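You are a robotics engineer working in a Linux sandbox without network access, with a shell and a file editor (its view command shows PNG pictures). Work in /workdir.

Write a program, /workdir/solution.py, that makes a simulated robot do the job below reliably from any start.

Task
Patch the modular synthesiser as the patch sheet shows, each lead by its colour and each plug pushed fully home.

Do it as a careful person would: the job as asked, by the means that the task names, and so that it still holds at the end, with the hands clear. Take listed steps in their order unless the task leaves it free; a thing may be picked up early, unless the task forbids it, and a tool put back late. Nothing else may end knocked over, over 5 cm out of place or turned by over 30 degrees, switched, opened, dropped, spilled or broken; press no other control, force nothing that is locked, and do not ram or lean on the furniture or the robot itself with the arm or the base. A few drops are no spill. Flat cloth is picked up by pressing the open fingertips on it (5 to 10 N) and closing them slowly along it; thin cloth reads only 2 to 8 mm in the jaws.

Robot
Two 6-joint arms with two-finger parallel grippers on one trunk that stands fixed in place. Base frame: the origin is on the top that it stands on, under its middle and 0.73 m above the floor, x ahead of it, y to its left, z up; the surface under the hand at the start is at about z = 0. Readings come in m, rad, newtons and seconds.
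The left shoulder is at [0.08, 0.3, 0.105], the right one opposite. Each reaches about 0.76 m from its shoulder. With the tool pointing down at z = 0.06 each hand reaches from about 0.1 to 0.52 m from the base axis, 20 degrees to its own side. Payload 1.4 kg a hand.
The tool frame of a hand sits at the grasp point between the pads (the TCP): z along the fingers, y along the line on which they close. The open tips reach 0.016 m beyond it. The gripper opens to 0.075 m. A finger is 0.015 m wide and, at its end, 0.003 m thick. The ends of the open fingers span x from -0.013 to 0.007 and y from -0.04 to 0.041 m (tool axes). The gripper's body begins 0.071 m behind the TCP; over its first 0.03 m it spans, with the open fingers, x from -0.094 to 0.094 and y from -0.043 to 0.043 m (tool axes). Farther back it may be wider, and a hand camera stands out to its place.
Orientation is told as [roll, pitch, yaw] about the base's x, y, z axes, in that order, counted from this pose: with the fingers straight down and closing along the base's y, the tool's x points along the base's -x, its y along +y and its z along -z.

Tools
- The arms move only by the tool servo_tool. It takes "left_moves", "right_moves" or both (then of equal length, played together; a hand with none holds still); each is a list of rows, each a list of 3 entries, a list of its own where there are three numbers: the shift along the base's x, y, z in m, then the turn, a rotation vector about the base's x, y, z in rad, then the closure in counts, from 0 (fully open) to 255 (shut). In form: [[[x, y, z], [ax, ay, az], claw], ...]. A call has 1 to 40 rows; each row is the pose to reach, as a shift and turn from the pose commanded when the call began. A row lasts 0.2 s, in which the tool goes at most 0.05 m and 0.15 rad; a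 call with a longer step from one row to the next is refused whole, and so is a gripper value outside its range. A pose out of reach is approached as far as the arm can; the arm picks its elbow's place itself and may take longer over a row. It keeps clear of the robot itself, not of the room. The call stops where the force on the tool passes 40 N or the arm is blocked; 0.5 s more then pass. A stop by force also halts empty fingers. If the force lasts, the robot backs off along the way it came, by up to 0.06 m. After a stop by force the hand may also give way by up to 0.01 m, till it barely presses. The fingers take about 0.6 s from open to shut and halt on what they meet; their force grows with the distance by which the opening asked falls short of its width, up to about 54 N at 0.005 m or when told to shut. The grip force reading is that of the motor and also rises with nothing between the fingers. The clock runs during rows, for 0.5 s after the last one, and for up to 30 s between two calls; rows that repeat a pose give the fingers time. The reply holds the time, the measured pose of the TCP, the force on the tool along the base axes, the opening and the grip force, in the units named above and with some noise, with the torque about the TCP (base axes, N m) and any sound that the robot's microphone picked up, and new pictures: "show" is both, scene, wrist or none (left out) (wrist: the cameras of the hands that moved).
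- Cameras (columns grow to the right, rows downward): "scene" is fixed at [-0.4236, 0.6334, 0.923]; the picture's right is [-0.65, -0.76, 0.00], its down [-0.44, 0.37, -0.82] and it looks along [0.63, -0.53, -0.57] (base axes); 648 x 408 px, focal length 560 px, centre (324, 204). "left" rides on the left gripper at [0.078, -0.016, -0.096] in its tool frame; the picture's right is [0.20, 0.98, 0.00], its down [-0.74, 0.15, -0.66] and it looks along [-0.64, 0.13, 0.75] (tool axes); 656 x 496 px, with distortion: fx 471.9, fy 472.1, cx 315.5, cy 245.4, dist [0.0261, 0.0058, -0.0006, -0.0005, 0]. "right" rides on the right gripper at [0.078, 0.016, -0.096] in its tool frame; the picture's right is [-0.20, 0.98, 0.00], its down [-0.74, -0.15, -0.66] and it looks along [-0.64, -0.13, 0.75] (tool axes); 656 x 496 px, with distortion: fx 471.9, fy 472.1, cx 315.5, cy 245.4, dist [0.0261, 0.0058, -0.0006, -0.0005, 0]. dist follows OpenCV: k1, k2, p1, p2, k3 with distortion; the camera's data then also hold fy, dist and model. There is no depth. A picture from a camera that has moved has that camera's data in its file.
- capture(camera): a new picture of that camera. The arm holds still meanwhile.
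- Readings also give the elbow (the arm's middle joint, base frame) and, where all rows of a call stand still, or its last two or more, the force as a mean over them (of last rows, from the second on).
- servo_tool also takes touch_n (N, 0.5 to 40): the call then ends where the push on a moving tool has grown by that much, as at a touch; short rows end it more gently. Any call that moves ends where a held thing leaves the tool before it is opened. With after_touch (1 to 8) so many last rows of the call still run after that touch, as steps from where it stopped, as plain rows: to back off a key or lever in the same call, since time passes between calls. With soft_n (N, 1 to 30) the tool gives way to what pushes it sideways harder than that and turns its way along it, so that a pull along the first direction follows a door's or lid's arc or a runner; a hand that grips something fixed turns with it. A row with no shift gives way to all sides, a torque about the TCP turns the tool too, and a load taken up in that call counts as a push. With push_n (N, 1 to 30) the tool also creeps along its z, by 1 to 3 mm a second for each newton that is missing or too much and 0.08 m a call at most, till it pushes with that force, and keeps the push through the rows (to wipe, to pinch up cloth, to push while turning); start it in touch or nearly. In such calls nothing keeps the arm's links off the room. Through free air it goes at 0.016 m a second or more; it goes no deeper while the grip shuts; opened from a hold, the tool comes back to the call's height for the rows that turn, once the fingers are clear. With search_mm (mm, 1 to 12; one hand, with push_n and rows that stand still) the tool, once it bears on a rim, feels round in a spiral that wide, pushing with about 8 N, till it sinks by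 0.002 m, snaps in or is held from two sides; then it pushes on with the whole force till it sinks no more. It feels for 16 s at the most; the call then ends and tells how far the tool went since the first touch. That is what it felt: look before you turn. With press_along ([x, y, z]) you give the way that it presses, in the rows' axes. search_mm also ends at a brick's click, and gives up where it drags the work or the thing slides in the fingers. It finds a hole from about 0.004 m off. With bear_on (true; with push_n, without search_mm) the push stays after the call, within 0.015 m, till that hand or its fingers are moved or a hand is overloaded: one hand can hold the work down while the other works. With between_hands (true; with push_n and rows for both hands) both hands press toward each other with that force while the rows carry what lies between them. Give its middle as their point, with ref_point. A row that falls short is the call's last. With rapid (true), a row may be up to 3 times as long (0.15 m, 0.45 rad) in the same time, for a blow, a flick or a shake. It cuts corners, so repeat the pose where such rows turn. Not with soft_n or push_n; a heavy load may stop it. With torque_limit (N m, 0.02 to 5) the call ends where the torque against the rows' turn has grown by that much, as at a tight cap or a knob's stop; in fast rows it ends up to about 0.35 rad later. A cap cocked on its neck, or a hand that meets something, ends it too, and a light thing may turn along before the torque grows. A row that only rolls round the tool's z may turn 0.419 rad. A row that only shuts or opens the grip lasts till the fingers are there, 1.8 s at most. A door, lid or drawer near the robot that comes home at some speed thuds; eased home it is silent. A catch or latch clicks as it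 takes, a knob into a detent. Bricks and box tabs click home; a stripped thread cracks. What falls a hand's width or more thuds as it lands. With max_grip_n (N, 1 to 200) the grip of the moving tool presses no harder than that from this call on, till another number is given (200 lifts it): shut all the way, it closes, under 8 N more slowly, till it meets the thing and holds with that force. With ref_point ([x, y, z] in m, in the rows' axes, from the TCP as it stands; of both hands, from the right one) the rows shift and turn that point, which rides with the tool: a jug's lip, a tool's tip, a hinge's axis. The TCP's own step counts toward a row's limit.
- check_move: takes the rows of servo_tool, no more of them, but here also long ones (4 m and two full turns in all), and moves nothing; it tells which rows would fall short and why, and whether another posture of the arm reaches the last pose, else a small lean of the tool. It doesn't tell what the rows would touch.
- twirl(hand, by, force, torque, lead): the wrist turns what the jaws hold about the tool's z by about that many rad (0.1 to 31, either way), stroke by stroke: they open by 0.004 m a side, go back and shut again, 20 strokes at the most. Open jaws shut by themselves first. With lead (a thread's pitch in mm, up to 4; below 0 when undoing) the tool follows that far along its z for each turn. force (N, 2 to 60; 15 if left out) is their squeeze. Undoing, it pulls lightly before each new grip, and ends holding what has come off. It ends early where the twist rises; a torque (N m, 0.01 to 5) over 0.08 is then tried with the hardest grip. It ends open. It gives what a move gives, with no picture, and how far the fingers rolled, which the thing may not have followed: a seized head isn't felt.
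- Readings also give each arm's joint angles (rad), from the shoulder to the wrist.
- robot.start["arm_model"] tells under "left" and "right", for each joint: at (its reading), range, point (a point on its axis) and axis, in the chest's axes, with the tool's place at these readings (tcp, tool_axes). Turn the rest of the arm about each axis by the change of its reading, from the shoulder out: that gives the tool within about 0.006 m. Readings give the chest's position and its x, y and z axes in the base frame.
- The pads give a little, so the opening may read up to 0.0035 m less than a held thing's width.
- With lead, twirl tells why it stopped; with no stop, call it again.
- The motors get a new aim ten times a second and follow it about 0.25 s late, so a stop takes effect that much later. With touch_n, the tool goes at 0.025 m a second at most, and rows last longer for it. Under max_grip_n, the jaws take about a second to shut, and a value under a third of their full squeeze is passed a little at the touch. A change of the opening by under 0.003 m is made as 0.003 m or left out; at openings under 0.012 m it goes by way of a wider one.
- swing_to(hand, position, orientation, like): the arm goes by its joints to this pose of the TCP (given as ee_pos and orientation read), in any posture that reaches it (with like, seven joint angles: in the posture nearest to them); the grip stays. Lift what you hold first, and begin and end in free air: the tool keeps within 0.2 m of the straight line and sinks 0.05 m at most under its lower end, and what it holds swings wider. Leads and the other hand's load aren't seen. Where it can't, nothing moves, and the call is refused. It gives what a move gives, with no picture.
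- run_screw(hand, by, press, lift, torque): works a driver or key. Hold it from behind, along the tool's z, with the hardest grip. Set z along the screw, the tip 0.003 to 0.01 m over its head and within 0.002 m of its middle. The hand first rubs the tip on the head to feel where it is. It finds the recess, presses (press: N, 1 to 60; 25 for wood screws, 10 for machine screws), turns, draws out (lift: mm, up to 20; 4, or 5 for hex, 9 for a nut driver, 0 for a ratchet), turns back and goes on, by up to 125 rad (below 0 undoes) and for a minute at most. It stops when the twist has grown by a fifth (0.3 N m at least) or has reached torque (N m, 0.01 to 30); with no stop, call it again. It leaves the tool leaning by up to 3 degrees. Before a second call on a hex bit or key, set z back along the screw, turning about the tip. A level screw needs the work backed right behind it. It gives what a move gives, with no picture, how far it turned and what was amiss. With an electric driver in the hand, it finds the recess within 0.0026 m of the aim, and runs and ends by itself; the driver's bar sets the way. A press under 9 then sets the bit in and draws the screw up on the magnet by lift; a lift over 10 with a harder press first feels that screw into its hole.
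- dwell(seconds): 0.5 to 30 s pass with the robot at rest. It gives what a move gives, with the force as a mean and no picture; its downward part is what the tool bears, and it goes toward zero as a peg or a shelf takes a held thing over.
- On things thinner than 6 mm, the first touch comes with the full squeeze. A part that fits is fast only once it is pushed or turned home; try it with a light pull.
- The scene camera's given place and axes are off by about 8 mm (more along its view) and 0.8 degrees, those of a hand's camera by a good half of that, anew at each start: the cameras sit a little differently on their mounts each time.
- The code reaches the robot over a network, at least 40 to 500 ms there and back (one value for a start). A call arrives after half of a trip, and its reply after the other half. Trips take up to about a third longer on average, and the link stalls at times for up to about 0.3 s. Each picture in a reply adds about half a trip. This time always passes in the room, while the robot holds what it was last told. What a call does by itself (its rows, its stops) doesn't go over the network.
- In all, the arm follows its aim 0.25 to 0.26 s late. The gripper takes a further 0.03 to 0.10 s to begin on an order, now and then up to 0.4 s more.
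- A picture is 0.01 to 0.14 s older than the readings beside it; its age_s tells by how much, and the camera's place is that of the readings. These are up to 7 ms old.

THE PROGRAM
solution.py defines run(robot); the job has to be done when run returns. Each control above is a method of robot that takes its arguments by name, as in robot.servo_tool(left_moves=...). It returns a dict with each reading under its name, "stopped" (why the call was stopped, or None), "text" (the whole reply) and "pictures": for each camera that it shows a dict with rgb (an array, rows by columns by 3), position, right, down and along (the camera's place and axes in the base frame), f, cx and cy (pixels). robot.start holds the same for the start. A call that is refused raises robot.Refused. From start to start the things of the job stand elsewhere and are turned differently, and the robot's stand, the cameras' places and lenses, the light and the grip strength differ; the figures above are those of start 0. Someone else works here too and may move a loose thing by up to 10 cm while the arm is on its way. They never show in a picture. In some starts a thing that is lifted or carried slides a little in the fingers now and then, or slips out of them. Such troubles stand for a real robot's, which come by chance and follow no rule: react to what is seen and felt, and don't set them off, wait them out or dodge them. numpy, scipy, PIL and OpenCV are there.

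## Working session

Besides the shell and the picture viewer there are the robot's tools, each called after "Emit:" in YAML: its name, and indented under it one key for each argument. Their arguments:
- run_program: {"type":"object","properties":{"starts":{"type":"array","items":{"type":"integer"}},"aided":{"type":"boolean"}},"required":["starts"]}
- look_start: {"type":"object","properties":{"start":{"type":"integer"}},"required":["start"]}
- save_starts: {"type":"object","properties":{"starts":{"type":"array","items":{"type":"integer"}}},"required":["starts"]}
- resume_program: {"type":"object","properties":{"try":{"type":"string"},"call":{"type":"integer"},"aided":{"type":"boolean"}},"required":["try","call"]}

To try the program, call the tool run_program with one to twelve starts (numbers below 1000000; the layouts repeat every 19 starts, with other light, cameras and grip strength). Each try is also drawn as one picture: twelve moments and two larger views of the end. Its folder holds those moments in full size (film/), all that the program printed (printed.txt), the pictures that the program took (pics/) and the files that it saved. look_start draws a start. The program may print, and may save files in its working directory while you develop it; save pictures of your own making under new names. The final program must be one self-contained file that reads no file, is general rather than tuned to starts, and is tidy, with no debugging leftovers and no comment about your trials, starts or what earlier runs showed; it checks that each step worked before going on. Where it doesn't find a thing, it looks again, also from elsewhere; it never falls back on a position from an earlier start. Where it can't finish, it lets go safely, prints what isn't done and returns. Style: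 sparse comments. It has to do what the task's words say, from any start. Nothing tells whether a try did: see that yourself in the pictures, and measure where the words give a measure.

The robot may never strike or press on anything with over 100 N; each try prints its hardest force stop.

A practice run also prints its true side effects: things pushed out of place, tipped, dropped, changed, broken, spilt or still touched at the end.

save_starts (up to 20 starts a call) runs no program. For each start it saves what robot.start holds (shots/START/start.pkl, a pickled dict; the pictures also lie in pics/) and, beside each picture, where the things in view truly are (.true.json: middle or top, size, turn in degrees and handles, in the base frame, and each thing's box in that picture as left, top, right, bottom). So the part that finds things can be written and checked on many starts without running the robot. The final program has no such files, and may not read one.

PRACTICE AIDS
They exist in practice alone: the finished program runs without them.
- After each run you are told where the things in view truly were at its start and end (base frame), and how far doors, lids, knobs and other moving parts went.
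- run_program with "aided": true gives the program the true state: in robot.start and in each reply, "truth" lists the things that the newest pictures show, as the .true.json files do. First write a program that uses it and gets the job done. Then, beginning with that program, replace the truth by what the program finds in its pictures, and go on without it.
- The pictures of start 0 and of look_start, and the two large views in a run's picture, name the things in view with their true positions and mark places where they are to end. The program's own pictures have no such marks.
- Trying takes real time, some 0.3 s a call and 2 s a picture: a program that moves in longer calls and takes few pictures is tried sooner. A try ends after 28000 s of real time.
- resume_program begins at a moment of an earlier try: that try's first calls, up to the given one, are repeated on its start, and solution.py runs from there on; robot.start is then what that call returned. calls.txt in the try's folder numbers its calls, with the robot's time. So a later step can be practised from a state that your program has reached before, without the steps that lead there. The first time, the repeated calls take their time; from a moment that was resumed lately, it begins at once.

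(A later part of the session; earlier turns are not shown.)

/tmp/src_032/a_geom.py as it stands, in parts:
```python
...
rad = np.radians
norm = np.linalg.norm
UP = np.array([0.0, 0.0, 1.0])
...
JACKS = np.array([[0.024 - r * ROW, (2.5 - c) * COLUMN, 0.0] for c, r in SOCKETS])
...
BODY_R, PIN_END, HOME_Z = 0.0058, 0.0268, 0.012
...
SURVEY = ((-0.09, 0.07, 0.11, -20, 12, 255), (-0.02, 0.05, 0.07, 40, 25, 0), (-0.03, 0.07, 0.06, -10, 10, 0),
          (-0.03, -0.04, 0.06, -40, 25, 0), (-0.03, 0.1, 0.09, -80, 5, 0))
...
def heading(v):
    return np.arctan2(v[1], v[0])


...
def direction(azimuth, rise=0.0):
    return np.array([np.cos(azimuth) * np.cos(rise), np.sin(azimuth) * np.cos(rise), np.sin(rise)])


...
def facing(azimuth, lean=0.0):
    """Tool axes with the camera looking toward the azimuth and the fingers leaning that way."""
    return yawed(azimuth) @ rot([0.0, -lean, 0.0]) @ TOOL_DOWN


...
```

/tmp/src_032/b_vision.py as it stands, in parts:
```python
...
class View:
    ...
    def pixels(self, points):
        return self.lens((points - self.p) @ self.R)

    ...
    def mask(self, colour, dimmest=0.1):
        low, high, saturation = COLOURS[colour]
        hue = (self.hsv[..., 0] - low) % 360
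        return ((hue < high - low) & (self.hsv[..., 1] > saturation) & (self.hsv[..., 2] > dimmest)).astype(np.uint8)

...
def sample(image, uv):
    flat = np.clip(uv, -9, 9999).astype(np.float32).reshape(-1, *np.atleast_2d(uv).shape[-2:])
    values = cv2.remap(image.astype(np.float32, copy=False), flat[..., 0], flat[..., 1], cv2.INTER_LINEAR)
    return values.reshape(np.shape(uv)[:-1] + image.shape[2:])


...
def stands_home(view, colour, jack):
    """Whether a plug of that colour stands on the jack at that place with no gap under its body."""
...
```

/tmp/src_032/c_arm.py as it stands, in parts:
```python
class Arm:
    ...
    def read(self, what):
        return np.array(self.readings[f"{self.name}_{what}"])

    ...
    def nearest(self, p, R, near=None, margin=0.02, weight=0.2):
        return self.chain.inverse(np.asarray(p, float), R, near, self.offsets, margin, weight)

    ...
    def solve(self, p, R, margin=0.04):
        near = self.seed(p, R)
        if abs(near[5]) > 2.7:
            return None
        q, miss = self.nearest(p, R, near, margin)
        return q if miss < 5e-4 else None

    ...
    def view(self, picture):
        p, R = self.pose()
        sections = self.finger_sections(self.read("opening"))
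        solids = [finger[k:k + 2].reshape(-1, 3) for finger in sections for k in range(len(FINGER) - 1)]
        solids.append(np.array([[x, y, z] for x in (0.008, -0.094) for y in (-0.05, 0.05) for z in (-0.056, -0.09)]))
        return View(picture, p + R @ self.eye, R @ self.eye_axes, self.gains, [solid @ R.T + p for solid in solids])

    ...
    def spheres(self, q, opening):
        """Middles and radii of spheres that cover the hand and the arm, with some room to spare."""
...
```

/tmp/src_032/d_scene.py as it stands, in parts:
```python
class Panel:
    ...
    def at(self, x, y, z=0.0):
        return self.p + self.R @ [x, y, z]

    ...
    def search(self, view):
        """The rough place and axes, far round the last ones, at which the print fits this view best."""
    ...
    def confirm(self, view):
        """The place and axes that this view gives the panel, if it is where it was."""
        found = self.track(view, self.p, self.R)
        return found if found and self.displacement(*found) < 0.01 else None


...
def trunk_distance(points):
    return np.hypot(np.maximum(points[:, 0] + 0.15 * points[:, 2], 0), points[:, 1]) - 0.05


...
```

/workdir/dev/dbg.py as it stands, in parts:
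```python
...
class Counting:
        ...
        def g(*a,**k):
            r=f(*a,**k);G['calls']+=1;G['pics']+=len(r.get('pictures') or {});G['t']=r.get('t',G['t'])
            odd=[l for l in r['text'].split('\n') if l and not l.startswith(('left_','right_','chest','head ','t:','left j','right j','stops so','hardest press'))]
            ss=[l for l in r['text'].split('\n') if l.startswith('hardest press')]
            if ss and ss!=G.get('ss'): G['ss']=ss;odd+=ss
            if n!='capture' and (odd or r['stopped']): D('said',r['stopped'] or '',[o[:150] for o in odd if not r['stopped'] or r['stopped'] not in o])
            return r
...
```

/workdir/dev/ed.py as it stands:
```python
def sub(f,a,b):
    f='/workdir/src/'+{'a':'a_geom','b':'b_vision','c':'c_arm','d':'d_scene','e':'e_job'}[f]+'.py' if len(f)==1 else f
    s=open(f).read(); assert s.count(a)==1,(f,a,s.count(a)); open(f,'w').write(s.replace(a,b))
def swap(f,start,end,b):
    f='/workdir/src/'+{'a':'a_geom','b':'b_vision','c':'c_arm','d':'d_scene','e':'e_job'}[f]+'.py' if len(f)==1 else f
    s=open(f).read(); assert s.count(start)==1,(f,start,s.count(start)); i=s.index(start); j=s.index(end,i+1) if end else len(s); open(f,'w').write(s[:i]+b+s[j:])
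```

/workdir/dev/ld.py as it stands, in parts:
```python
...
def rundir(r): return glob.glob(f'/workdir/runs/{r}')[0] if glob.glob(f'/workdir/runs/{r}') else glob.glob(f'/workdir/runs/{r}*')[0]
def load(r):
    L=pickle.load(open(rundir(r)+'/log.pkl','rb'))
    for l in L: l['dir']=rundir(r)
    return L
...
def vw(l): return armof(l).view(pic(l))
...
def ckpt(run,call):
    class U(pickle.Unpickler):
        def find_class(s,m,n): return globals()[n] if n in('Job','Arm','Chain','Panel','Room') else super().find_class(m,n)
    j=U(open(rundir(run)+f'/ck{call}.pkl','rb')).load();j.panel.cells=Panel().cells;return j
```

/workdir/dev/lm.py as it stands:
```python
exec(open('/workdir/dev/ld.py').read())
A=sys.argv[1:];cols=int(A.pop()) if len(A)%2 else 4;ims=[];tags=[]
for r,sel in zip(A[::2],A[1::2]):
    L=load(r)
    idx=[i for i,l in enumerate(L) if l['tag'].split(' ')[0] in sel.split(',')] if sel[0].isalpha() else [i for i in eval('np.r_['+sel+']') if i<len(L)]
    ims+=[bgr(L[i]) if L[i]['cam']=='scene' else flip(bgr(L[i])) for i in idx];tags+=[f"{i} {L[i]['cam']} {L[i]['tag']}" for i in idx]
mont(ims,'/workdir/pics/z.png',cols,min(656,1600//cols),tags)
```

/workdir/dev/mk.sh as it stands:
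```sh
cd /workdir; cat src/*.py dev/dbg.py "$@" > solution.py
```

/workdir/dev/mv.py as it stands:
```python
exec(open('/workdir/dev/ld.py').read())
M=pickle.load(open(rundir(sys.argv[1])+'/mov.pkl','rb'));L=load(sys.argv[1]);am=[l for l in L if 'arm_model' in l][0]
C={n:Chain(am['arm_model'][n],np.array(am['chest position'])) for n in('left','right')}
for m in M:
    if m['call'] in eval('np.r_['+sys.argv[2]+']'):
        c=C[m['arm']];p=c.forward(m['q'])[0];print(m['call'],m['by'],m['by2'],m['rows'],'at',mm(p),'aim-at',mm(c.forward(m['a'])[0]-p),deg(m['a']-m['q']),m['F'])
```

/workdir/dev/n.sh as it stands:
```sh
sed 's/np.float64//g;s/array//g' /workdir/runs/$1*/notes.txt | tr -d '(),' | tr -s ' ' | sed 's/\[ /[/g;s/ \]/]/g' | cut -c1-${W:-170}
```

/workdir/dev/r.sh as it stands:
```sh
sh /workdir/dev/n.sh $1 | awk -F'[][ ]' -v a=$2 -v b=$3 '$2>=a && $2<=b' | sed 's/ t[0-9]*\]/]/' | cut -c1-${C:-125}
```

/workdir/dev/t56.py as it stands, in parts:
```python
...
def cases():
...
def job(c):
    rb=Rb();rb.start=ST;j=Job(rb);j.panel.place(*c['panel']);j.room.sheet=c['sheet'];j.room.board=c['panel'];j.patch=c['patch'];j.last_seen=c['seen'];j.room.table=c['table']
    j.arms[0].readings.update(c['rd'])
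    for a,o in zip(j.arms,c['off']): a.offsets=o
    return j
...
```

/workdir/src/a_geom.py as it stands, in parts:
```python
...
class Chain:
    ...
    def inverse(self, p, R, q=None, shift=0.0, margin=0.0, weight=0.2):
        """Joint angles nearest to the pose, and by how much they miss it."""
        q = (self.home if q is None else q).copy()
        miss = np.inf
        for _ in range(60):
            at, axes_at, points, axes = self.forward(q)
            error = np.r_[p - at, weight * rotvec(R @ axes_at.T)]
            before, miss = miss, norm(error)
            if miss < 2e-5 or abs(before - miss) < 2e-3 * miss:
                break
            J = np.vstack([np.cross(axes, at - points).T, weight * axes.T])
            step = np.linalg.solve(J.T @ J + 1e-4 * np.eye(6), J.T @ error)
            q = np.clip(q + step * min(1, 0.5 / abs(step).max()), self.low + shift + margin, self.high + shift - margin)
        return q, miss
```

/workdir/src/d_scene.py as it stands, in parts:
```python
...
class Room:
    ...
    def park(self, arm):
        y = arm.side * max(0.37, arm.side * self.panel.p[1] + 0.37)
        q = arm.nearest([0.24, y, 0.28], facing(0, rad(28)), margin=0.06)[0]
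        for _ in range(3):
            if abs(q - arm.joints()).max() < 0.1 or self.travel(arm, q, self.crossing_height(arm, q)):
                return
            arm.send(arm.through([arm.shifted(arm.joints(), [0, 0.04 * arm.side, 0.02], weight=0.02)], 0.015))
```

```bash
cd /workdir && python3 - <<'E'
exec(open('dev/ed.py').read())
sub('a','''        miss = np.inf
        for _ in range(60):''','''        low, high, miss = self.low + shift + margin, self.high + shift - margin, np.inf
        for _ in range(60):''')
sub('a','''            step = np.linalg.solve(J.T @ J + 1e-4 * np.eye(6), J.T @ error)
            q = np.clip(q + step * min(1, 0.5 / abs(step).max()), self.low + shift + margin, self.high + shift - margin)
''','''            for _ in range(3):
                step = np.linalg.solve(J.T @ J + 1e-4 * np.eye(6), J.T @ error)
                stuck = (q <= low) & (step < 0) | (q >= high) & (step > 0)
                if not stuck.any():
                    break
                J[:, stuck] = 0
            q = np.clip(q + step * 0.5 / max(abs(step).max(), 0.5), low, high)
''')
E
python3 dev/t58.py > /tmp/b.txt; tr -s ' ' </tmp/b.txt
```

```text
2 haul [ 0. -0. -0.] 5.3 [ -4. -36. 92. 78. 86. 57.]
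2 ho [ 0. -0. -0.] 5.5 [ 57. -20. 66. 77. 90. -0.]
2 ho [-0. 0. -0.] 3.8 [71. 15. 35. 76. 90. 0.]
2 ho [-0. 0. -0.] 0.4 [74. 30. 38. 71. 90. 0.]
2 ho [-0. 0. -0.] 9.1 [71. 49. 35. 57. 90. 0.]
2 ho [-0. 0. -0.] 11.7 [71. 57. 35. 52. 90. 0.]
2 park [ 8. -1. -15.] 5.6 [-24. -26. 93. 81. 79. -21.]
2 gl [ 1. -1. -8.] 2.4 [ 51. -6. 101. 80. 91. 21.]
2 gl [-0. 0. -0.] 0.0 [ 67. 2. 92. 70. 102. 35.]
2 gl [ -2. 1. -18.] 6.2 [66. 5. 93. 80. 86. 36.]
2 gl [ 2. -0. -5.] 1.2 [ -6. -19. 110. 80. 84. -36.]
2 sv [ 2. 2. -7.] 3.2 [ 69. 8. 98. 80. 113. 110.]
2 far [-50. -13. -8.] 10.7 [-16. 63. 29. 83. 70. 80.]
8 haul [0. 0. 0.] 0.0 [-19. -12. 78. 76. 78. 45.]
8 ho [ 0. -0. -0.] 3.0 [ 34. -15. 60. 80. 90. -0.]
8 ho [-0. 0. -0.] 1.1 [59. 11. 37. 80. 90. 0.]
8 ho [ 0. -0. 0.] 0.1 [65. 18. 56. 66. 90. 0.]
8 ho [-0. 0. -0.] 1.4 [64. 47. 36. 66. 90. 0.]
8 ho [-0. 0. -0.] 3.1 [65. 55. 36. 62. 90. 0.]
8 far [-62. -14. -3.] 8.7 [-16. 62. 30. 86. 70. 80.]
17 haul [ 0. -0. -0.] 2.9 [-17. -29. 88. 79. 79. 47.]
17 ho [ 0. -0. -0.] 6.1 [ 49. -22. 67. 78. 90. -0.]
17 ho [-0. 0. -0.] 2.3 [67. 11. 39. 78. 90. 0.]
17 ho [-0. 0. -0.] 0.1 [71. 21. 51. 67. 90. 0.]
17 ho [-0. 0. -0.] 4.2 [68. 48. 34. 63. 90. 0.]
17 ho [-0. 0. -0.] 6.3 [69. 56. 34. 59. 90. 0.]
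17 far [-50. -13. -7.] 10.6 [-16. 63. 29. 83. 70. 80.]
```

```bash
cd /workdir && cat > dev/t59.py <<'E'
__name__='x';exec(open('/workdir/dev/t56.py').read())
C=cases()
for s in (2,11,15,8):
    j=job(C[s]);self=j
    for arm in j.arms:
        def cl(q):
            m,r=arm.spheres(q,0.02);return int(1e3*(trunk_distance(m)-r)[:-2].min()),int(1e3*((norm(m[:-10] - arm.shoulder, axis=1) - r[:-10]).min()-0.073))
        o=[]
        if s==2:
          for x, y, lean in ((0.19, 0.12, 3), (0.19, 0.02, 20), (0.14, 0.04, -5)):
            o.append(cl(arm.nearest(np.array([x,y*arm.side,0.17]),facing(rad(-30)*arm.side,rad(lean)),margin=0.08)[0]))
        o.append('|')
        for aside in (0.04, -0.01, 0.08):
            p = np.clip(self.panel.at(-0.1, aside * arm.side, 0.12), [0.11, -0.2, 0], [0.27, 0.2, 1])
            o.append(cl(arm.nearest(p,facing(rad(-10)*arm.side,rad(8)),margin=0.08)[0]))
        o.append('|')
        for x, y, z, azimuth, lean, claw in SURVEY:
            o.append(cl(arm.nearest(self.panel.at(x, y * arm.side, z),facing(rad(azimuth) * arm.side, rad(lean)),margin=0.08)[0]))
        print(s,*o)
E
python3 dev/t59.py | tr -d ' ' ; mv src /tmp/src_new; cp -r /tmp/src_032 src; python3 dev/t59.py | tr -d ' '; rm -r src; mv /tmp/src_new src; python3 dev/t56.py | grep y:
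```

```text
2(136,120)(64,179)(53,176)|(-12,187)(-13,227)(11,154)|(17,164)(77,187)(50,165)(31,214)(122,113)
2(138,113)(67,178)(55,170)|(14,151)(-13,192)(46,118)|(50,127)(64,149)(71,126)(45,170)(122,83)
11|(48,148)(22,187)(77,118)|(83,126)(106,163)(110,129)(80,166)(169,102)
11|(19,205)(24,244)(31,174)|(38,185)(113,212)(82,187)(76,230)(154,138)
15|(29,150)(-1,189)(63,119)|(68,131)(88,166)(89,136)(51,172)(153,99)
15|(-4,197)(4,238)(10,164)|(17,172)(83,190)(58,167)(56,215)(123,115)
8|(143,186)(123,223)(165,158)|(171,145)(198,226)(204,174)(177,198)(204,183)
8|(115,248)(121,285)(117,218)|(125,210)(174,272)(176,228)(161,271)(187,203)
2(135,132)(64,179)(53,213)|(-13,205)(5,256)(4,170)|(17,164)(94,207)(50,165)(31,214)(122,113)
2(137,134)(67,178)(57,218)|(3,177)(-9,222)(30,147)|(46,134)(75,170)(71,126)(45,170)(122,83)
11|(43,175)(26,217)(68,147)|(82,130)(112,176)(110,129)(80,166)(169,102)
11|(26,229)(52,285)(30,192)|(38,185)(132,234)(82,187)(76,230)(154,138)
15|(23,168)(0,209)(54,140)|(68,131)(93,175)(89,136)(51,172)(153,99)
15|(-2,215)(25,269)(4,179)|(17,172)(98,208)(58,167)(56,215)(123,115)
8|(143,186)(124,225)(165,158)|(171,145)(198,226)(204,174)(177,198)(204,183)
8|(130,272)(146,348)(122,229)|(125,210)(172,284)(176,228)(161,271)(187,203)
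6 y: 633=s84 r0.34 k-31 c6.6; 636=s84 r0.34 k-22 c5.4; 674=s84 r0.42 k-22 c7.2; p: 652=s60 r-0.17 k0 c0.8; 686=s60 r-0.26 k-0 c1.4; 3.6
8 y: 659=s68 r0.26 k-32 c4.2; 698=s60 r0.42 k-30 c9.8; p: 634=s68 r-0.17 k24 c2.4; 675=s68 r-0.34 k22 c4.1; 3.1
9 y: 585=s60 r0.09 k12 c0.8; 624=s60 r0.34 k11 c2.8; 1.1
10 y: 671=s60 r0.34 k-31 c5.0; 710=s60 r0.57 k-10 c11.8; p: 656=s68 r-0.26 k23 c3.0; 696=s60 r-0.34 k31 c5.0; 3.7
12 y: 590=s68 r0.17 k-12 c1.4; 630=s60 r0.26 k-32 c3.9; p: 597=s76 r-0.17 k12 c1.9; 637=s68 r-0.26 k32 c4.2; 2.5
17 y: 615=s60 r0.09 k-0 c0.5; 656=s60 r0.57 k0 c13.5; p: 593=s60 r0.00 k-0 c0.4; 627=s68 r-0.26 k23 c3.0; 3.3
```

```bash
cd /workdir && python3 - <<'E'
exec(open('dev/ed.py').read())
sub('e','[0.11, -0.2, 0]','[0.13, -0.2, 0]')
E
sh dev/mk.sh
```

```text
(no output)
```

Emit:
run_program:
  starts: [46,59,26,16,18]
  aided: true

```text
start 46: the program ran to its end; ended at 1069 s after 705 calls; force stops 0; side effects: none; picture: runs/034_start46/film.png
truly, at the start (base frame, m): red patch lead middle [0.584, 0.445, 0.005]; red patch plug middle [0.565, 0.344, 0.006], turned 179.0 degrees; red patch plug middle [0.608, 0.345, 0.006], turned -177.0 degrees; yellow patch lead middle [0.703, -0.379, 0.003]; yellow patch plug middle [0.665, -0.283, 0.006], turned -170.0 degrees; yellow patch plug middle [0.707, -0.276, 0.006], turned -170.0 degrees; blue patch lead middle [0.587, -0.363, 0.003]; blue patch plug middle [0.583, -0.261, 0.006], turned 171.0 degrees; blue patch plug middle [0.625, -0.267, 0.006], turned 171.0 degrees; green patch lead middle [0.548, 0.423, 0.003]; orange patch lead middle [0.473, -0.345, 0.003]; orange patch plug middle [0.489, -0.244, 0.006], turned 159.0 degrees; orange patch plug middle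 [0.528, -0.258, 0.006], turned 159.0 degrees; purple patch lead middle [0.66, 0.441, 0.003]; purple patch plug middle [0.652, 0.339, 0.006], turned -173.0 degrees; purple patch plug middle [0.693, 0.345, 0.006], turned -173.0 degrees
truly, at the end (base frame, m): red patch lead middle [0.425, 0.078, 0.096]; red patch plug middle [0.382, 0.052, 0.063], turned 75.0 degrees; red patch plug middle [0.394, 0.155, 0.063], turned 125.0 degrees; yellow patch lead middle [0.411, 0.048, 0.096]; yellow patch plug middle [0.351, 0.108, 0.063], turned -138.0 degrees; yellow patch plug middle [0.375, 0.001, 0.063], turned -106.0 degrees; blue patch lead middle [0.404, -0.028, 0.115]; blue patch plug middle [0.369, -0.051, 0.063], turned -129.0 degrees; blue patch plug middle [0.339, 0.005, 0.063], turned -171.0 degrees; green patch lead middle [0.329, 0.0, 0.085]; green patch plug middle [0.345, 0.057, 0.063], turned -49.0 degrees; green patch plug middle [0.326, -0.098, 0.063], turned 101.0 degrees; orange patch lead middle [0.339, -0.101, 0.081]; orange patch plug middle [0.296, -0.042, 0.063], turned -110.0 degrees; orange patch plug middle [0.363, -0.102, 0.063], turned -63.0 degrees; purple patch lead middle [0.307, -0.007, 0.097]
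truly, parts that move: cooler swing button slides from 0 (shut) to 1 (open) mm: -0 at the start, -0 to -0 on the way, -0 at the end
12 seated; 1 fails

start 59: the program ran to its end; ended at 1389 s after 839 calls; force stops 0; side effects: none; picture: runs/034_start59/film.png
truly, at the start (base frame, m): red patch lead middle [0.421, 0.352, 0.003]; red patch plug middle [0.402, 0.251, 0.006], turned -179.0 degrees; red patch plug middle [0.444, 0.252, 0.006], turned -179.0 degrees; yellow patch lead middle [0.534, -0.461, 0.003]; yellow patch plug middle [0.496, -0.366, 0.006], turned -170.0 degrees; yellow patch plug middle [0.537, -0.359, 0.006], turned -170.0 degrees; blue patch lead middle [0.453, -0.415, 0.003]; blue patch plug middle [0.41, -0.322, 0.006], turned -167.0 degrees; blue patch plug middle [0.451, -0.312, 0.006], turned -167.0 degrees; green patch lead middle [0.329, 0.35, 0.003]; green patch plug middle [0.326, 0.247, 0.006], turned -170.0 degrees; green patch plug middle [0.367, 0.255, 0.006], turned -170.0 degrees; orange patch lead middle [0.353, -0.389, 0.003]; orange patch plug middle [0.332, -0.289, 0.006], turned 180.0 degrees; orange patch plug middle [0.374, -0.289, 0.006], turned -180.0 degrees; purple patch lead middle [0.558, 0.387, 0.003]
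truly, at the end (base frame, m): red patch lead middle [0.269, 0.045, 0.082]; red patch plug middle [0.23, 0.105, 0.063], turned 98.0 degrees; red patch plug middle [0.224, 0.001, 0.063], turned -170.0 degrees; yellow patch lead middle [0.243, -0.01, 0.097]; yellow patch plug middle [0.19, 0.056, 0.063], turned 29.0 degrees; yellow patch plug middle [0.22, -0.051, 0.063], turned 148.0 degrees; blue patch lead middle [0.242, -0.06, 0.092]; blue patch plug middle [0.217, -0.102, 0.063], turned -129.0 degrees; blue patch plug middle [0.183, -0.048, 0.063], turned -149.0 degrees; green patch lead middle [0.158, -0.047, 0.082]; green patch plug middle [0.187, 0.004, 0.063], turned -5.0 degrees; green patch plug middle [0.177, -0.152, 0.063], turned 92.0 degrees; orange patch lead middle [0.162, -0.149, 0.151]; orange patch plug middle [0.214, -0.154, 0.063], turned 8.0 degrees; orange patch plug middle [0.143, -0.098, 0.063], turned -54.0 degrees; purple patch lead middle [0.202, -0.024, 0.104]
truly, parts that move: cooler cool button slides from 0 (shut) to 1 (open) mm: -0 at the start, -0 to -0 on the way, -0 at the end
12 seated; 4 fails

start 26: the program ran to its end; ended at 1154 s after 674 calls; force stops 0; side effects: none; picture: runs/034_start26/film.png
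truly, at the start (base frame, m): red patch lead middle [0.463, 0.427, 0.003]; red patch plug middle [0.466, 0.325, 0.006], turned -166.0 degrees; red patch plug middle [0.506, 0.335, 0.006], turned -166.0 degrees; yellow patch lead middle [0.545, -0.344, 0.006]; yellow patch plug middle [0.57, -0.239, 0.006], turned 158.0 degrees; yellow patch plug middle [0.609, -0.269, 0.006], turned 156.0 degrees; blue patch lead middle [0.525, -0.341, 0.003]; blue patch plug middle [0.456, -0.271, 0.006], turned -150.0 degrees; blue patch plug middle [0.495, -0.237, 0.006], turned -158.0 degrees; green patch lead middle [0.364, 0.437, 0.003]; green patch plug middle [0.37, 0.335, 0.006], turned -165.0 degrees; green patch plug middle [0.41, 0.346, 0.006], turned -165.0 degrees; orange patch lead middle [0.398, -0.29, 0.003]; orange patch plug middle [0.385, -0.188, 0.006], turned 175.0 degrees; orange patch plug middle [0.427, -0.191, 0.006], turned 175.0 degrees; purple patch lead middle [0.532, 0.505, 0.003]
truly, at the end (base frame, m): red patch lead middle [0.335, 0.133, 0.092]; red patch plug middle [0.293, 0.203, 0.063], turned 109.0 degrees; yellow patch lead middle [0.327, 0.104, 0.09]; yellow patch plug middle [0.259, 0.15, 0.063], turned -133.0 degrees; yellow patch plug middle [0.301, 0.048, 0.064], turned -37.0 degrees; blue patch lead middle [0.263, -0.009, 0.088]; blue patch plug middle [0.264, 0.046, 0.063], turned -146.0 degrees; green patch lead middle [0.306, 0.036, 0.095]; green patch plug middle [0.269, -0.058, 0.063], turned 78.0 degrees; green patch plug middle [0.261, 0.098, 0.063], turned 138.0 degrees; orange patch lead middle [0.259, -0.043, 0.157]; orange patch plug middle [0.23, -0.008, 0.066], turned -125.0 degrees; purple patch lead middle [0.283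, 0.07, 0.113]; purple patch plug middle [0.222, 0.148, 0.063], turned 131.0 degrees; purple patch plug middle [0.266, -0.006, 0.063], turned 147.0 degrees; cooler swing button middle [0.327, -0.569, 0.03], slid to -0.0 (shut 0.0, open 0.001)
truly, parts that move: cooler swing button slides from 0 (shut) to 1 (open) mm: -0 at the start, -0 to -0 on the way, -0 at the end; cooler cool button slides from 0 (shut) to 1 (open) mm: -0 at the start, -0 to -0 on the way, -0 at the end
12 seated; 1 fails

start 16: the program ran to its end; ended at 1248 s after 726 calls; force stops 0; side effects: none; picture: runs/034_start16/film.png
truly, at the start (base frame, m): red patch lead middle [0.459, 0.305, 0.004]; red patch plug middle [0.461, 0.2, 0.006], turned -163.0 degrees; red patch plug middle [0.507, 0.215, 0.006], turned -168.0 degrees; yellow patch lead middle [0.583, -0.49, 0.003]; yellow patch plug middle [0.559, -0.391, 0.006], turned -178.0 degrees; yellow patch plug middle [0.601, -0.39, 0.006], turned -178.0 degrees; blue patch lead middle [0.477, -0.467, 0.003]; blue patch plug middle [0.471, -0.364, 0.006], turned 172.0 degrees; blue patch plug middle [0.512, -0.37, 0.006], turned 172.0 degrees; green patch lead middle [0.444, 0.33, 0.005]; green patch plug middle [0.371, 0.261, 0.006], turned 147.0 degrees; green patch plug middle [0.412, 0.228, 0.006], turned 149.0 degrees; orange patch lead middle [0.411, -0.444, 0.003]; orange patch plug middle [0.389, -0.344, 0.006], turned -180.0 degrees; orange patch plug middle [0.431, -0.343, 0.006], turned -180.0 degrees; purple patch lead middle [0.555, 0.305, 0.003]
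truly, at the end (base frame, m): red patch lead middle [0.334, 0.007, 0.114]; red patch plug middle [0.294, -0.038, 0.063], turned 71.0 degrees; red patch plug middle [0.283, 0.065, 0.063], turned 124.0 degrees; yellow patch lead middle [0.3, -0.06, 0.099]; yellow patch plug middle [0.3, -0.091, 0.063], turned 57.0 degrees; yellow patch plug middle [0.252, 0.009, 0.063], turned 152.0 degrees; blue patch lead middle [0.315, -0.076, 0.105]; blue patch plug middle [0.263, -0.094, 0.063], turned -66.0 degrees; blue patch plug middle [0.305, -0.142, 0.063], turned -96.0 degrees; green patch lead middle [0.298, -0.112, 0.088]; green patch plug middle [0.257, -0.043, 0.063], turned -50.0 degrees; green patch plug middle [0.274, -0.198, 0.063], turned 100.0 degrees; orange patch lead middle [0.267, -0.189, 0.157]; orange patch plug middle [0.311, -0.194, 0.063], turned 22.0 degrees; orange patch plug middle [0.232, -0.15, 0.063], turned -132.0 degrees; purple patch lead middle [0.276, -0.067, 0.111]
12 seated; 4 fails

start 18: the program ran to its end; ended at 1154 s after 617 calls; force stops 1, the hardest at 42 N; side effects: none; picture: runs/034_start18/film.png
truly, at the start (base frame, m): red patch lead middle [0.512, 0.414, 0.003]; red patch plug middle [0.551, 0.319, 0.006], turned -169.0 degrees; yellow patch lead middle [0.657, -0.363, 0.003]; yellow patch plug middle [0.61, -0.278, 0.006], turned -154.0 degrees; yellow patch plug middle [0.648, -0.259, 0.006], turned -154.0 degrees; blue patch lead middle [0.515, -0.385, 0.003]; blue patch plug middle [0.517, -0.282, 0.006], turned 167.0 degrees; blue patch plug middle [0.558, -0.292, 0.006], turned 167.0 degrees; green patch lead middle [0.453, 0.395, 0.003]; green patch plug middle [0.429, 0.296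, 0.006], turned 178.0 degrees; orange patch lead middle [0.453, -0.345, 0.003]; orange patch plug middle [0.429, -0.245, 0.006], turned -178.0 degrees; orange patch plug middle [0.471, -0.244, 0.006], turned -178.0 degrees; purple patch lead middle [0.58, 0.408, 0.003]; cooler swing button middle [0.377, -0.619, 0.03], slid to -0.0 (shut 0.0, open 0.001); modular synthesiser middle [0.3, 0.027, 0.037], turned -94.0 degrees
truly, at the end (base frame, m): red patch lead middle [0.362, 0.074, 0.093]; red patch plug middle [0.323, 0.051, 0.063], turned 92.0 degrees; red patch plug middle [0.331, 0.155, 0.063], turned 104.0 degrees; yellow patch lead middle [0.35, 0.043, 0.093]; yellow patch plug middle [0.29, 0.106, 0.063], turned -141.0 degrees; yellow patch plug middle [0.319, 0.0, 0.063], turned -65.0 degrees; blue patch lead middle [0.307, -0.072, 0.087]; blue patch plug middle [0.282, 0.002, 0.063], turned -93.0 degrees; green patch lead middle [0.257, -0.014, 0.078]; green patch plug middle [0.286, 0.054, 0.063], turned 120.0 degrees; green patch plug middle [0.275, -0.102, 0.063], turned 90.0 degrees; orange patch lead middle [0.285, -0.108, 0.081]; orange patch plug middle [0.242, -0.047, 0.063], turned -132.0 degrees; purple patch lead middle [0.279, 0.004, 0.089]; purple patch plug middle [0.279, -0.05, 0.063], turned 78.0 degrees; purple patch plug middle [0.253, 0.108, 0.063], turned 130.0 degrees
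truly, parts that move: cooler swing button slides from 0 (shut) to 1 (open) mm: -0 at the start, -0 to -0 on the way, -0 at the end; cooler cool button slides from 0 (shut) to 1 (open) mm: -0 at the start, -0 to -0 on the way, -0 at the end; cooler speed button slides from 0 (shut) to 1 (open) mm: -0 at the start, -0 to -0 on the way, -0 at the end; seventh cooler louvre turns from 0 (shut) to 35 (open) degrees: 0 at the start, 0 to 0 on the way, 0 at the end
12 seated; 1 fails
```

```bash
cd /workdir; F=1 python3 dev/s.py 034; python3 dev/s.py 034_start26 | tail -3; tail -45 runs/034_start26/notes.txt | cut -c1-150 | grep -v " off "
```

```text
== 034_start16 12 seated; 4 fails
145 yellow p51 f H60/0 l g10.6 (-4,15,71° t70) W <left the tool> RS (-11,17,27° s20) R2 FAIL
169 yellow p58 f H76/2 H60/0 l g10.6 (-1,13,70° t70) W <left the tool> RS (-14,0,36° s18) R1 FAIL
232 yellow p78 f H84/2 l g10.6 (-3,17,76° t83) W (-6,18,34° t35) I7az20... @0.9 v-3 v-8 P31 pull pull pull (-5,17,34° t34) I7az-0.... stir.. @0.2 v1 v1.. @1.5 v0.. @0.6 v-4 P15 snap OK
378 green p123 f H76/2 l l l l l? staged g0.0 R1 FAIL
477 blue p154 f f H76/1 H84/2 l g10.6 (-1,12,60° t66) W (-8,18,45° t44 s28) W (-10,13,18° t22 s19) R0 FAIL
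668 orange p213 f6 H46/0 H76/1 <oor> RS l <oor> RS g10.6 (-3,17,66° t58) W (-5,19,38° t37) I13az80..... @0.3 v-4 P15 snap OK i i i
== 034_start18 12 seated; 1 fails
239 green p75 f H60/0 l l l l l? <force on 42 N> RS g25.0 R2 FAIL
540 orange p169 f4 H76/2 l g10.6 (-0,18,66° t62) W (-4,20,31° t30) I13az70.... @1.0 v-3 lostTrue R1 (-4,22,32° t30) I13az90.... stir... @0.5 v-4 P15 snap OK i i i i
== 034_start26 12 seated; 1 fails
333 green p101 f H60/0 l l l l l? g10.6 (2,16,67° t65) W <left the tool> RS (-10,-1,23° s20) R1 FAIL
400 blue p122 f H84/2 l g10.6 (-5,16,84° t85) W (-8,20,42° t38) I10az-29.... @0.4 v-4 P31 (-6,17,40° t38) I10az-10.... stir... @0.6 v1 v1... @0.3 v-4 v-9 P15 snap OK
628 orange p196 f H76/1 l g10.6 (-2,15,62° t58) W (-5,18,34° t34) I13az70.... @0.2 v-4 P15 snap OK i i i i
== 034_start46 12 seated; 1 fails
477 purple p144 f H46/0 H68/1 H32/0 l g0.0 R1 FAIL
494 purple p150 f H60/1 H76/2 l? g10.4 (-3,19,58°) W (-6,22,38°) I11az17........................ (-5,20,37°) I11az-1...... stir........ @1.2 v-4 P15 snap OK
653 orange p214 f H76/2 l g10.4 (-2,18,75° t74) W (-6,20,38° t38) I13az59....... @1.3 v-4 P15 snap OK i i i i
== 034_start59 12 seated; 4 fails
314 green p105 f H84/3 l l l l l? staged g0.0 R3 FAIL
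597 orange p199 f R1 FAIL
601 orange p201 f9 R1 FAIL
615 orange p208 f13 R1 FAIL
636 orange p218 unplug g10.7 <pop> (-5,20,32° t28) I12az1..... @0.7 v-3 v-3.. @0.9 v-4 P31 (-1,14,30° t28) I12az20.... stir. @1.1 v-4 P15 snap OK
716 orange p238 f H60/0 l l g10.7 (-0,6,69° t69) W (-10,16,43° t46) W (-11,17,43° t44) I13az70. <oor> RS. <oor> RS. <oor> RS. <oor> RS. <oor> RS. <oor> RS. <oor> RS. <oor> RS. <oor> RS. <oor> RS. <oor> RS. <oor> RS. <oor> RS. <oor> RS. <oor> RS. <oor> RS. <oor> RS. <oor> RS. <oor> RS. <oor> RS. <oor> RS. <oor> RS. <oor> RS. <oor> RS (-11,17,44° t44) I13az90... stir.. @0.8 v-1 v-1... @1.5 v-4 P22 snap OK i i i i
553 purple p173 f f f H76/3 H76/3 l staged g10.6 (2,20,62°) W (-3,25,32°) I11az20... @0.2 v-4 P15 snap OK
590 orange p185 f H60/0 l g10.6 (1,17,65° t60) W (-2,19,28° t27) I12az-29... @0.6 v0 v-8 P22 snap OK
628 orange p196 f H76/1 l g10.6 (-2,15,62° t58) W (-5,18,34° t34) I13az70.... @0.2 v-4 P15 snap OK i i i i
[190 c610 t1047] hold [-2.4 -0.5 19.2] [28.3  0.9] 35.7 [1. 1. 1. 0. 0.] 0.0106 true 27.0
[190 c612 t1053] insert orange 12 az -29 tip [10.3 -0.1 42.8]
[193 c618 t1059]    landed [-0.3  0.5 -0.2] [0.9 2.7 5.5]
[195 c623 t1064]    press 15 [ 1.1  1.1 14.4]
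[195 c624 t1065]    press 22 [-1.  -2.6 18.8]
[195 c625 t1066] said  ['heard: snap']
[195 c625 t1066]    press 27 [ 1.5 -2.1 23.1]
[195 c628 t1072]       true [0.223, -0.177, 0.009] -35 72 [-0.007, 0.025]
[195 c628 t1072]       true [0.23, -0.008, 0.066] -125 1 [0.041, 0.092]
[195 c628 t1072] OK real 2667 cpu 141.3
[195 c628 t1072] CHECKPOINT 628 orange
[196 c630 t1074] find orange [ 253.5 -169.1    0. ] True [(array([ 217.1, -177.8,   11.7]), np.float64(-139.4), np.float64(0.0))] []
[197 c632 t1078] hover x cost 1.288 76 [ 0.24  0.09 -0.97] skew -0 (array([ -68.7, -246.7,  -38.6]), array([-2. ,  0.3,  1.7]), np.float64(-137.6), np
[197 c632 t1078]       true [0.223, -0.177, 0.009] -35 72 [-0.007, 0.025]
[197 c632 t1078]       true [0.23, -0.008, 0.066] -125 1 [0.041, 0.092]
[198 c636 t1083]    low (array([-1.3, -0.2,  0.7]), np.float64(-1.0), np.float64(0.0)) [1.  0.8 6.1]
[198 c636 t1083]       true [0.223, -0.177, 0.009] -35 72 [-0.007, 0.025]
[198 c637 t1085] gripped p=[ 217.4 -173.8   22.2] z=[-0.24 -0.09 -0.97] F=[-0.1 -1.3  7.4] open=0.0106 gf=53.5
[198 c637 t1085]       true [0.221, -0.174, 0.009] -37 72 [-0.007, 0.024]
[199 c639 t1087] hold [-1.6 -0.6 15.1] [62.3  0.2] 35.7 [1. 1. 1. 0. 0.] 0.0106 true 58.5
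[200 c641 t1091] wipe (0.045, array([12. , 17.3])) 26 found [-2.1 -1.3 -1.9]
[200 c644 t1100]    wiped [ 43.3 -10.1  -4.8] 3.8 [ 3.6 -0.7  0.3] 5.7 0.0118
[201 c646 t1103] hold [-5.  -0.6 17.7] [33.8 -0.2] 34 [1. 1. 1. 0. 0.] 0.0106 true 33.5
[201 c647 t1110] insert orange 13 az 69.8 tip [ 9.9 -0.7 40. ]
[205 c655 t1118]    landed [-0.  -0.2 -2.8] [1.2 1.  3.6]
[206 c658 t1122]    press 15 [-1.3  0.8 12.1]
[206 c659 t1124] said  ['heard: snap']
[206 c659 t1124]    press 22 [-0.4  0.8 16.4]
[206 c662 t1129]       true [0.306, -0.056, 0.063] 15 1 [0.038, 0.088]
[206 c662 t1129]       true [0.23, -0.008, 0.066] -125 1 [0.041, 0.092]
[206 c662 t1129] OK real 2851 cpu 148.4
[207 c665 t1136] inspect True {4, 10, 11, 12, 13}
[208 c667 t1139] inspect True {10, 11, 12, 13}
[209 c670 t1147] inspect True {10, 12, 13}
[210 c672 t1150] inspect True {10, 12}
```

```bash
cd /workdir && C=150 sh dev/r.sh 034_start26 190 195 | grep -v true; python3 dev/mv.py 034_start26 617:628; python3 - <<'E'
import re,glob,collections
S=collections.Counter()
for f in sorted(glob.glob('runs/02[0-9]*/notes.txt')+glob.glob('runs/03*/notes.txt')):
    seen=[]
    for l in open(f):
        m=re.search(r'true \[(\S+), (\S+), (\S+)\] \S+ (\d+) ',l)
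        if m and int(m[4])<6 and 0.06<float(m[3])<0.07:
            p=tuple(float(m[i]) for i in (1,2,3))
            if p not in seen:
                seen.append(p);S[p[2]]+=1
                if p[2]>0.0635: print(f[5:17],l.strip()[:80])
print(S)
E
python3 dev/lm.py 034_start26 192,193,194,201,206,207,208,209 4
```

```text
[190 c612] insert orange 12 az -29 tip [10.3 -0.1 42.8]
[191 c613] off [0.5 -1.1 23.1] tilt 1 shift [-1.5 -1.8 0.5] [-1. -7.2 -3.1] [0. 0. 0. 0. 0. 0.]
[192 c615] off [1.3 2.1 12.7] tilt 1 shift [-0.7 -1.3 0.6] [0.5 2. 2.] [0. 0. 0. 0. 0. 0.]
[193 c617] off [0. -0.6 1.8] tilt 0.9 shift [-0.9 -1.4 0.7] [1.2 3.3 1.7] [-0. -0.1 -0.1 0. -0. -0.1]
[193 c618] landed [-0.3 0.5 -0.2] [0.9 2.7 5.5]
[194 c620] off [0.3 -0. 0.3] DOWN tilt 1.1 shift [-2.4 -0.5 -0.3] [0.7 2.1 7.9] [-0. -0.1 -0.1 0. -0. -0.1]
[195 c622] off [-1.1 1.2 -7.9] DOWN tilt 0.5 shift [-3.6 -0.7 -1.1] [-0.4 -2.5 7.5] [-0. -0.1 -0.1 0. -0. -0.1]
[195 c623] press 15 [1.1 1.1 14.4]
[195 c624] press 22 [-1. -2.6 18.8]
[195 c625] said ['heard: snap']
[195 c625] press 27 [1.5 -2.1 23.1]
[195 c628] OK real 2667 cpu 141.3
[195 c628] CHECKPOINT 628 orange
618 creep insert 3 at [216.3  -2.9  95. ] aim-at [-0.8 -0.9 -7.7] [ 0.1  0.6  1.  -0.8 -0.1  0.1] [0.9 2.7 5.5]
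619 insert plug_in 2 at [215.6  -2.5  94.6] aim-at [ -5.5  -0.8 -11.3] [-0.   1.1  1.  -0.6 -1.7 -0.1] [0.7 2.1 7.9]
621 insert plug_in 4 at [213.4  -1.3  85.7] aim-at [-12.7  -3.3 -20.2] [ 0.   2.3  1.4 -0.2 -3.6  0.1] [-0.4 -2.5  7.5]
623 press insert 2 at [213.2  -0.6  84. ] aim-at [-15.4  -3.2 -29. ] [ 0.1  3.2  2.3 -1.2 -4.4  0.2] [ 1.1  1.1 14.4]
624 press insert 3 at [212.4  -0.4  81.1] aim-at [-22.6  -5.  -41.5] [ 0.1  4.7  3.3 -1.9 -6.3  0.3] [-1.  -2.6 18.8]
625 press insert 2 at [212.2  -1.5  77.9] aim-at [-28.4  -5.4 -50.6] [ 0.1  5.6  4.2 -2.9 -8.   0.2] [ 1.5 -2.1 23.1]
626 press insert 5 at [215.6  -2.5  84.2] aim-at [-3.4  1.  -2.2] [ 0.2  0.4 -0.1  0.2 -0.9  0.1] [-0.5 -1.9  0.5]
627 grip let_go 3 at [214.6  -1.8  83.8] aim-at [-2.4  0.3 -1.9] [ 0.1  0.4 -0.1  0.3 -0.5  0.2] [-0.5 -2.4 -0.1]
023_start14/ [112 c308 t483]       true [0.27, 0.065, 0.067] 127 4 [0.042, 0.093]
024_start2/n [101 c307 t565]       true [0.218, -0.099, 0.067] -134 4 [0.042, 0.093]
024_start2/n [107 c325 t592]       true [0.217, -0.1, 0.068] -114 4 [0.042, 0.093]
024_start3/n [159 c470 t708]       true [0.25, -0.062, 0.069] 93 5 [0.043, 0.094]
024_start9/n [107 c304 t528]       true [0.386, 0.0, 0.066] -107 1 [0.041, 0.092]
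024_start9/n [115 c326 t562]       true [0.386, 0.0, 0.069] -59 1 [0.044, 0.094]
024_start9/n [130 c362 t614]       true [0.387, 0.002, 0.068] -9 5 [0.043, 0.094]
027_start3/n [18 c95 t128]       true [0.289, -0.066, 0.064] -130 1 [0.039, 0.089]
028_start21/ [114 c293 t533]       true [0.201, -0.058, 0.067] -132 3 [0.042, 0.093]
028_start25/ [294 c849 t1517]       true [0.329, -0.134, 0.068] 162 4 [0.043, 0.094]
028_start36/ [59 c161 t234]       true [0.32, -0.066, 0.067] -127 3 [0.041, 0.092]
028_start36/ [168 c480 t740]       true [0.273, -0.208, 0.068] -54 4 [0.043, 0.094]
029_start29/ [59 c163 t278]       true [0.353, 0.057, 0.065] 114 3 [0.04, 0.091]
029_start40/ [160 c498 t792]       true [0.182, -0.048, 0.067] -58 3 [0.042, 0.092]
031_start27/ [170 c541 t1069]       true [0.346, 0.058, 0.066] 7 1 [0.041, 0.091]
031_start40/ [97 c294 t481]       true [0.191, 0.056, 0.064] -58 1 [0.038, 0.089]
031_start40/ [120 c364 t578]       true [0.19, 0.055, 0.064] -59 0 [0.039, 0.089]
031_start7/n [46 c130 t226]       true [0.299, 0.099, 0.069] 26 2 [0.044, 0.094]
031_start7/n [55 c152 t274]       true [0.299, 0.1, 0.069] 26 2 [0.044, 0.095]
031_start7/n [56 c155 t277]       true [0.298, 0.1, 0.069] 26 2 [0.044, 0.095]
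032_start7/n [31 c80 t148]       true [0.293, 0.202, 0.066] 111 3 [0.04, 0.091]
034_start16/ [89 c267 t475]       true [0.301, -0.092, 0.065] 77 2 [0.04, 0.09]
034_start26/ [133 c437 t747]       true [0.303, -0.003, 0.068] -136 4 [0.042, 0.093]
034_start26/ [195 c628 t1072]       true [0.23, -0.008, 0.066] -125 1 [0.041, 0.092]
034_start59/ [230 c693 t1166]       true [0.143, -0.097, 0.067] -71 4 [0.042, 0.093]
Counter({0.063: 288, 0.067: 6, 0.068: 5, 0.069: 5, 0.066: 4, 0.064: 3, 0.065: 2})
```

View /workdir/pics/z.png

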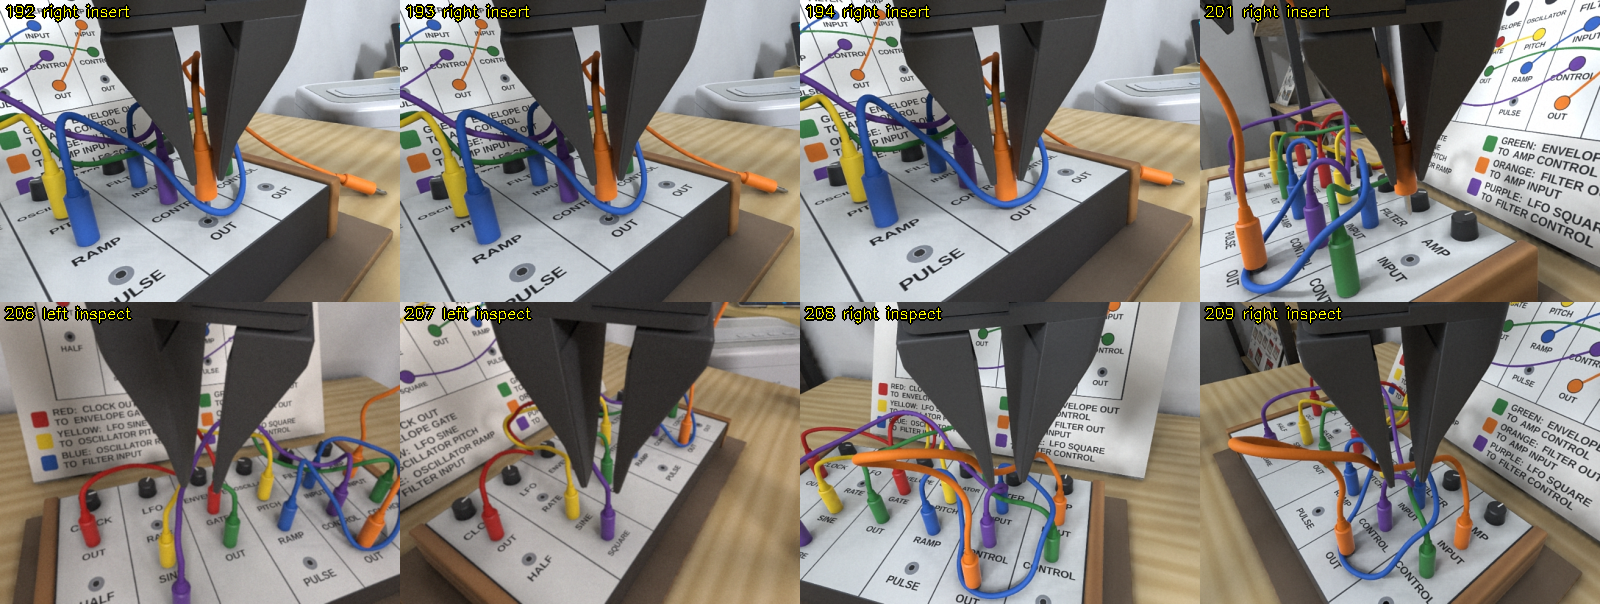

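```bash
cd /workdir && cat > dev/t60.py <<'E'
exec(open('/workdir/dev/ld.py').read())
def gap(view,colour,jack,up=UP):
    toward=heading(view.p-jack);z=np.arange(-0.004,0.012,0.0002)
    rim=np.array([BODY_R*direction(toward+t) for t in(-0.6,-0.3,0,0.3,0.6)])
    c=sample(view.mask(colour,0.06),view.pixels(jack+rim[:,None]+z[:,None]*up))>0.5
    return [z[~k].max() if (~k).any() else -0.004 for k in c]
for r in sorted(glob.glob('/workdir/runs/034*')):
    r=r.split('/')[-1];L=load(r);c=max(int(re.findall(r'ck(\d+)',f)[0]) for f in glob.glob(rundir(r)+'/ck*'));j=ckpt(r,c)
    for i,l in enumerate(L):
        if l['tag']!='inspect': continue
        v=vw(l);f=j.panel.confirm(v)
        if not f: continue
        o=[]
        for jack,col in sorted((k,c) for c,ks in j.patch.items() for k in ks):
            p=f[0]+f[1]@JACKS[jack];g=np.sort(gap(v,col,p))
            if g[1]<0.011 : o.append(f"{jack}:{g[1]*1e3:.1f}{'' if stands_home(v,col,p) else '?'}")
        print(r[9:],i,*o)
E
python3 dev/t60.py
```

```text
16 230 0:0.8 3:0.8 5:0.2 6:0.8 7:1.0 8:0.6 10:0.2 11:0.4 12:0.8 14:0.6
16 231 0:0.6 3:1.2 4:0.4 5:1.2? 7:1.8? 10:0.4? 12:0.8
16 232 5:1.0 6:1.2? 7:1.4? 8:1.2 10:1.0? 11:1.2 13:1.4 14:1.8
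18 193 0:1.0 3:1.2 5:2.4? 6:1.0 7:0.6 8:1.2 10:0.6 11:0.8? 12:1.2 13:5.8? 14:1.0?
18 194 0:1.0 3:1.6 4:1.2? 5:0.6? 6:1.6? 7:1.2? 8:1.0 11:0.6? 12:1.2 14:1.4
18 195 3:0.8 4:0.6 5:0.8 6:0.8 7:1.2 8:0.6 10:0.6?
18 196 0:0.6? 3:0.8? 4:1.0 5:0.8 6:0.8? 7:1.8? 8:0.6 11:7.0? 13:1.0
26 206 0:1.0 3:1.8 5:0.8 6:1.4 7:2.0 8:0.8 10:0.8? 11:0.8? 12:5.4? 14:1.2
26 207 0:1.4 3:1.4 4:1.2 6:4.0? 7:10.0? 11:1.2? 12:5.8? 14:1.4?
26 208 3:1.0 4:0.8? 5:0.8 6:0.8 7:2.0? 8:0.4 10:0.8? 11:0.8 12:5.4? 13:1.2? 14:1.2
26 209 0:1.0? 3:1.0 5:0.6 8:0.6 10:1.0? 11:0.8 12:4.2? 13:1.6 14:1.8?
46 227 0:1.0 3:1.6 4:4.2? 5:1.4? 6:4.8? 7:1.2 8:0.8 10:0.8 11:1.2? 12:5.6? 13:1.2? 14:1.0?
46 228 0:1.2 3:1.8 4:8.0? 5:1.2 6:1.4 7:1.2 8:1.0 11:1.0? 12:4.4? 13:1.2? 14:1.2
46 229 0:0.6? 3:1.0? 4:0.8 5:1.0 6:0.6 7:1.2 8:10.4? 10:3.0? 11:0.8? 13:1.2 14:1.2?
46 230 3:0.6? 4:0.8 5:1.2? 6:0.6? 7:1.4? 10:0.6 11:1.2? 13:1.4 14:1.4?
59 282 0:0.8 3:1.4? 5:1.6? 6:-4.0 7:1.6 8:1.0 11:0.6 12:1.4 13:1.4? 14:1.0
59 283 0:1.2 3:1.6 4:1.2? 5:1.4? 6:3.2? 7:5.8? 8:1.4 11:1.2 12:8.6? 14:1.2
59 284 0:0.8? 3:1.4? 4:0.6? 5:1.0 6:1.0 7:1.2? 8:0.8 10:0.6? 11:1.0? 13:1.2? 14:6.2?
59 285 0:2.2? 3:1.2? 5:7.4? 8:0.8 10:0.8 11:0.8? 12:1.2 13:1.2 14:1.2
```

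```bash
cd /workdir && C=110 sh dev/r.sh 024_start9 106 116 | grep -v " off \|hold\|hover\|find"; echo; C=110 sh dev/r.sh 031_start27 169 171 | grep -v " off "; python3 dev/lm.py 034_start16 86,88 034_start26 130,132 034_start59 227,229 031_start27 167,169 031_start7 43,45 032_start7 28,30 4
```

```text
[106 c299] press 15 [-1.1 -2.6 12.9]
[106 c300] press 22 [0.2 -0.1 20.6]
[106 c301] press 28 [1.7 1. 25.9]
[106 c302] press 34 [0.9 -0.6 30.5]
[107 c304] true [0.386 0.0 0.066] -107 1 [0.041 0.092]
[108 c307] insert yellow 7 az 20.2 tip [10.2 -0.3 37.7]
[112 c316] landed [0.7 0.9 0.1] [0.1 1. 3.7]
[114 c321] press 15 [0.8 0.5 13.2]
[114 c322] press 22 [0.8 -0.9 19.]
[114 c323] press 28 [2.6 2.9 22.8]
[114 c324] said stopped in row 4 right hand: the arm was blocked; the commanded pose is now the measured one [
[114 c324] press 34 [-0.9 -0.4 7.6]
[115 c326] true [0.386 0.0 0.069] -59 1 [0.044 0.094]
[116 c329] insert yellow 7 az 70.4 tip [10.7 -0.2 37.2]

[169 c532] press 15 [1.7 3.4 16.3]
[169 c533] press 21 [-0.5 -0.6 18.7]
[169 c534] press 0 [1.6 2.9 2.3]
[169 c537] press 21 [-0.2 -3.4 16.8]
[169 c538] press 26 [1.1 2. 24.]
[169 c539] press 28 [0.8 0.6 27.2]
[170 c541] true [0.346 0.058 0.066] 7 1 [0.041 0.091]
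[170 c543] pull 10
[171 c546] refind [1.2 -0.2 -0.8]
[171 c546] FAIL real 1587 cpu 136.2
[171 c546] CHECKPOINT 546 green
```

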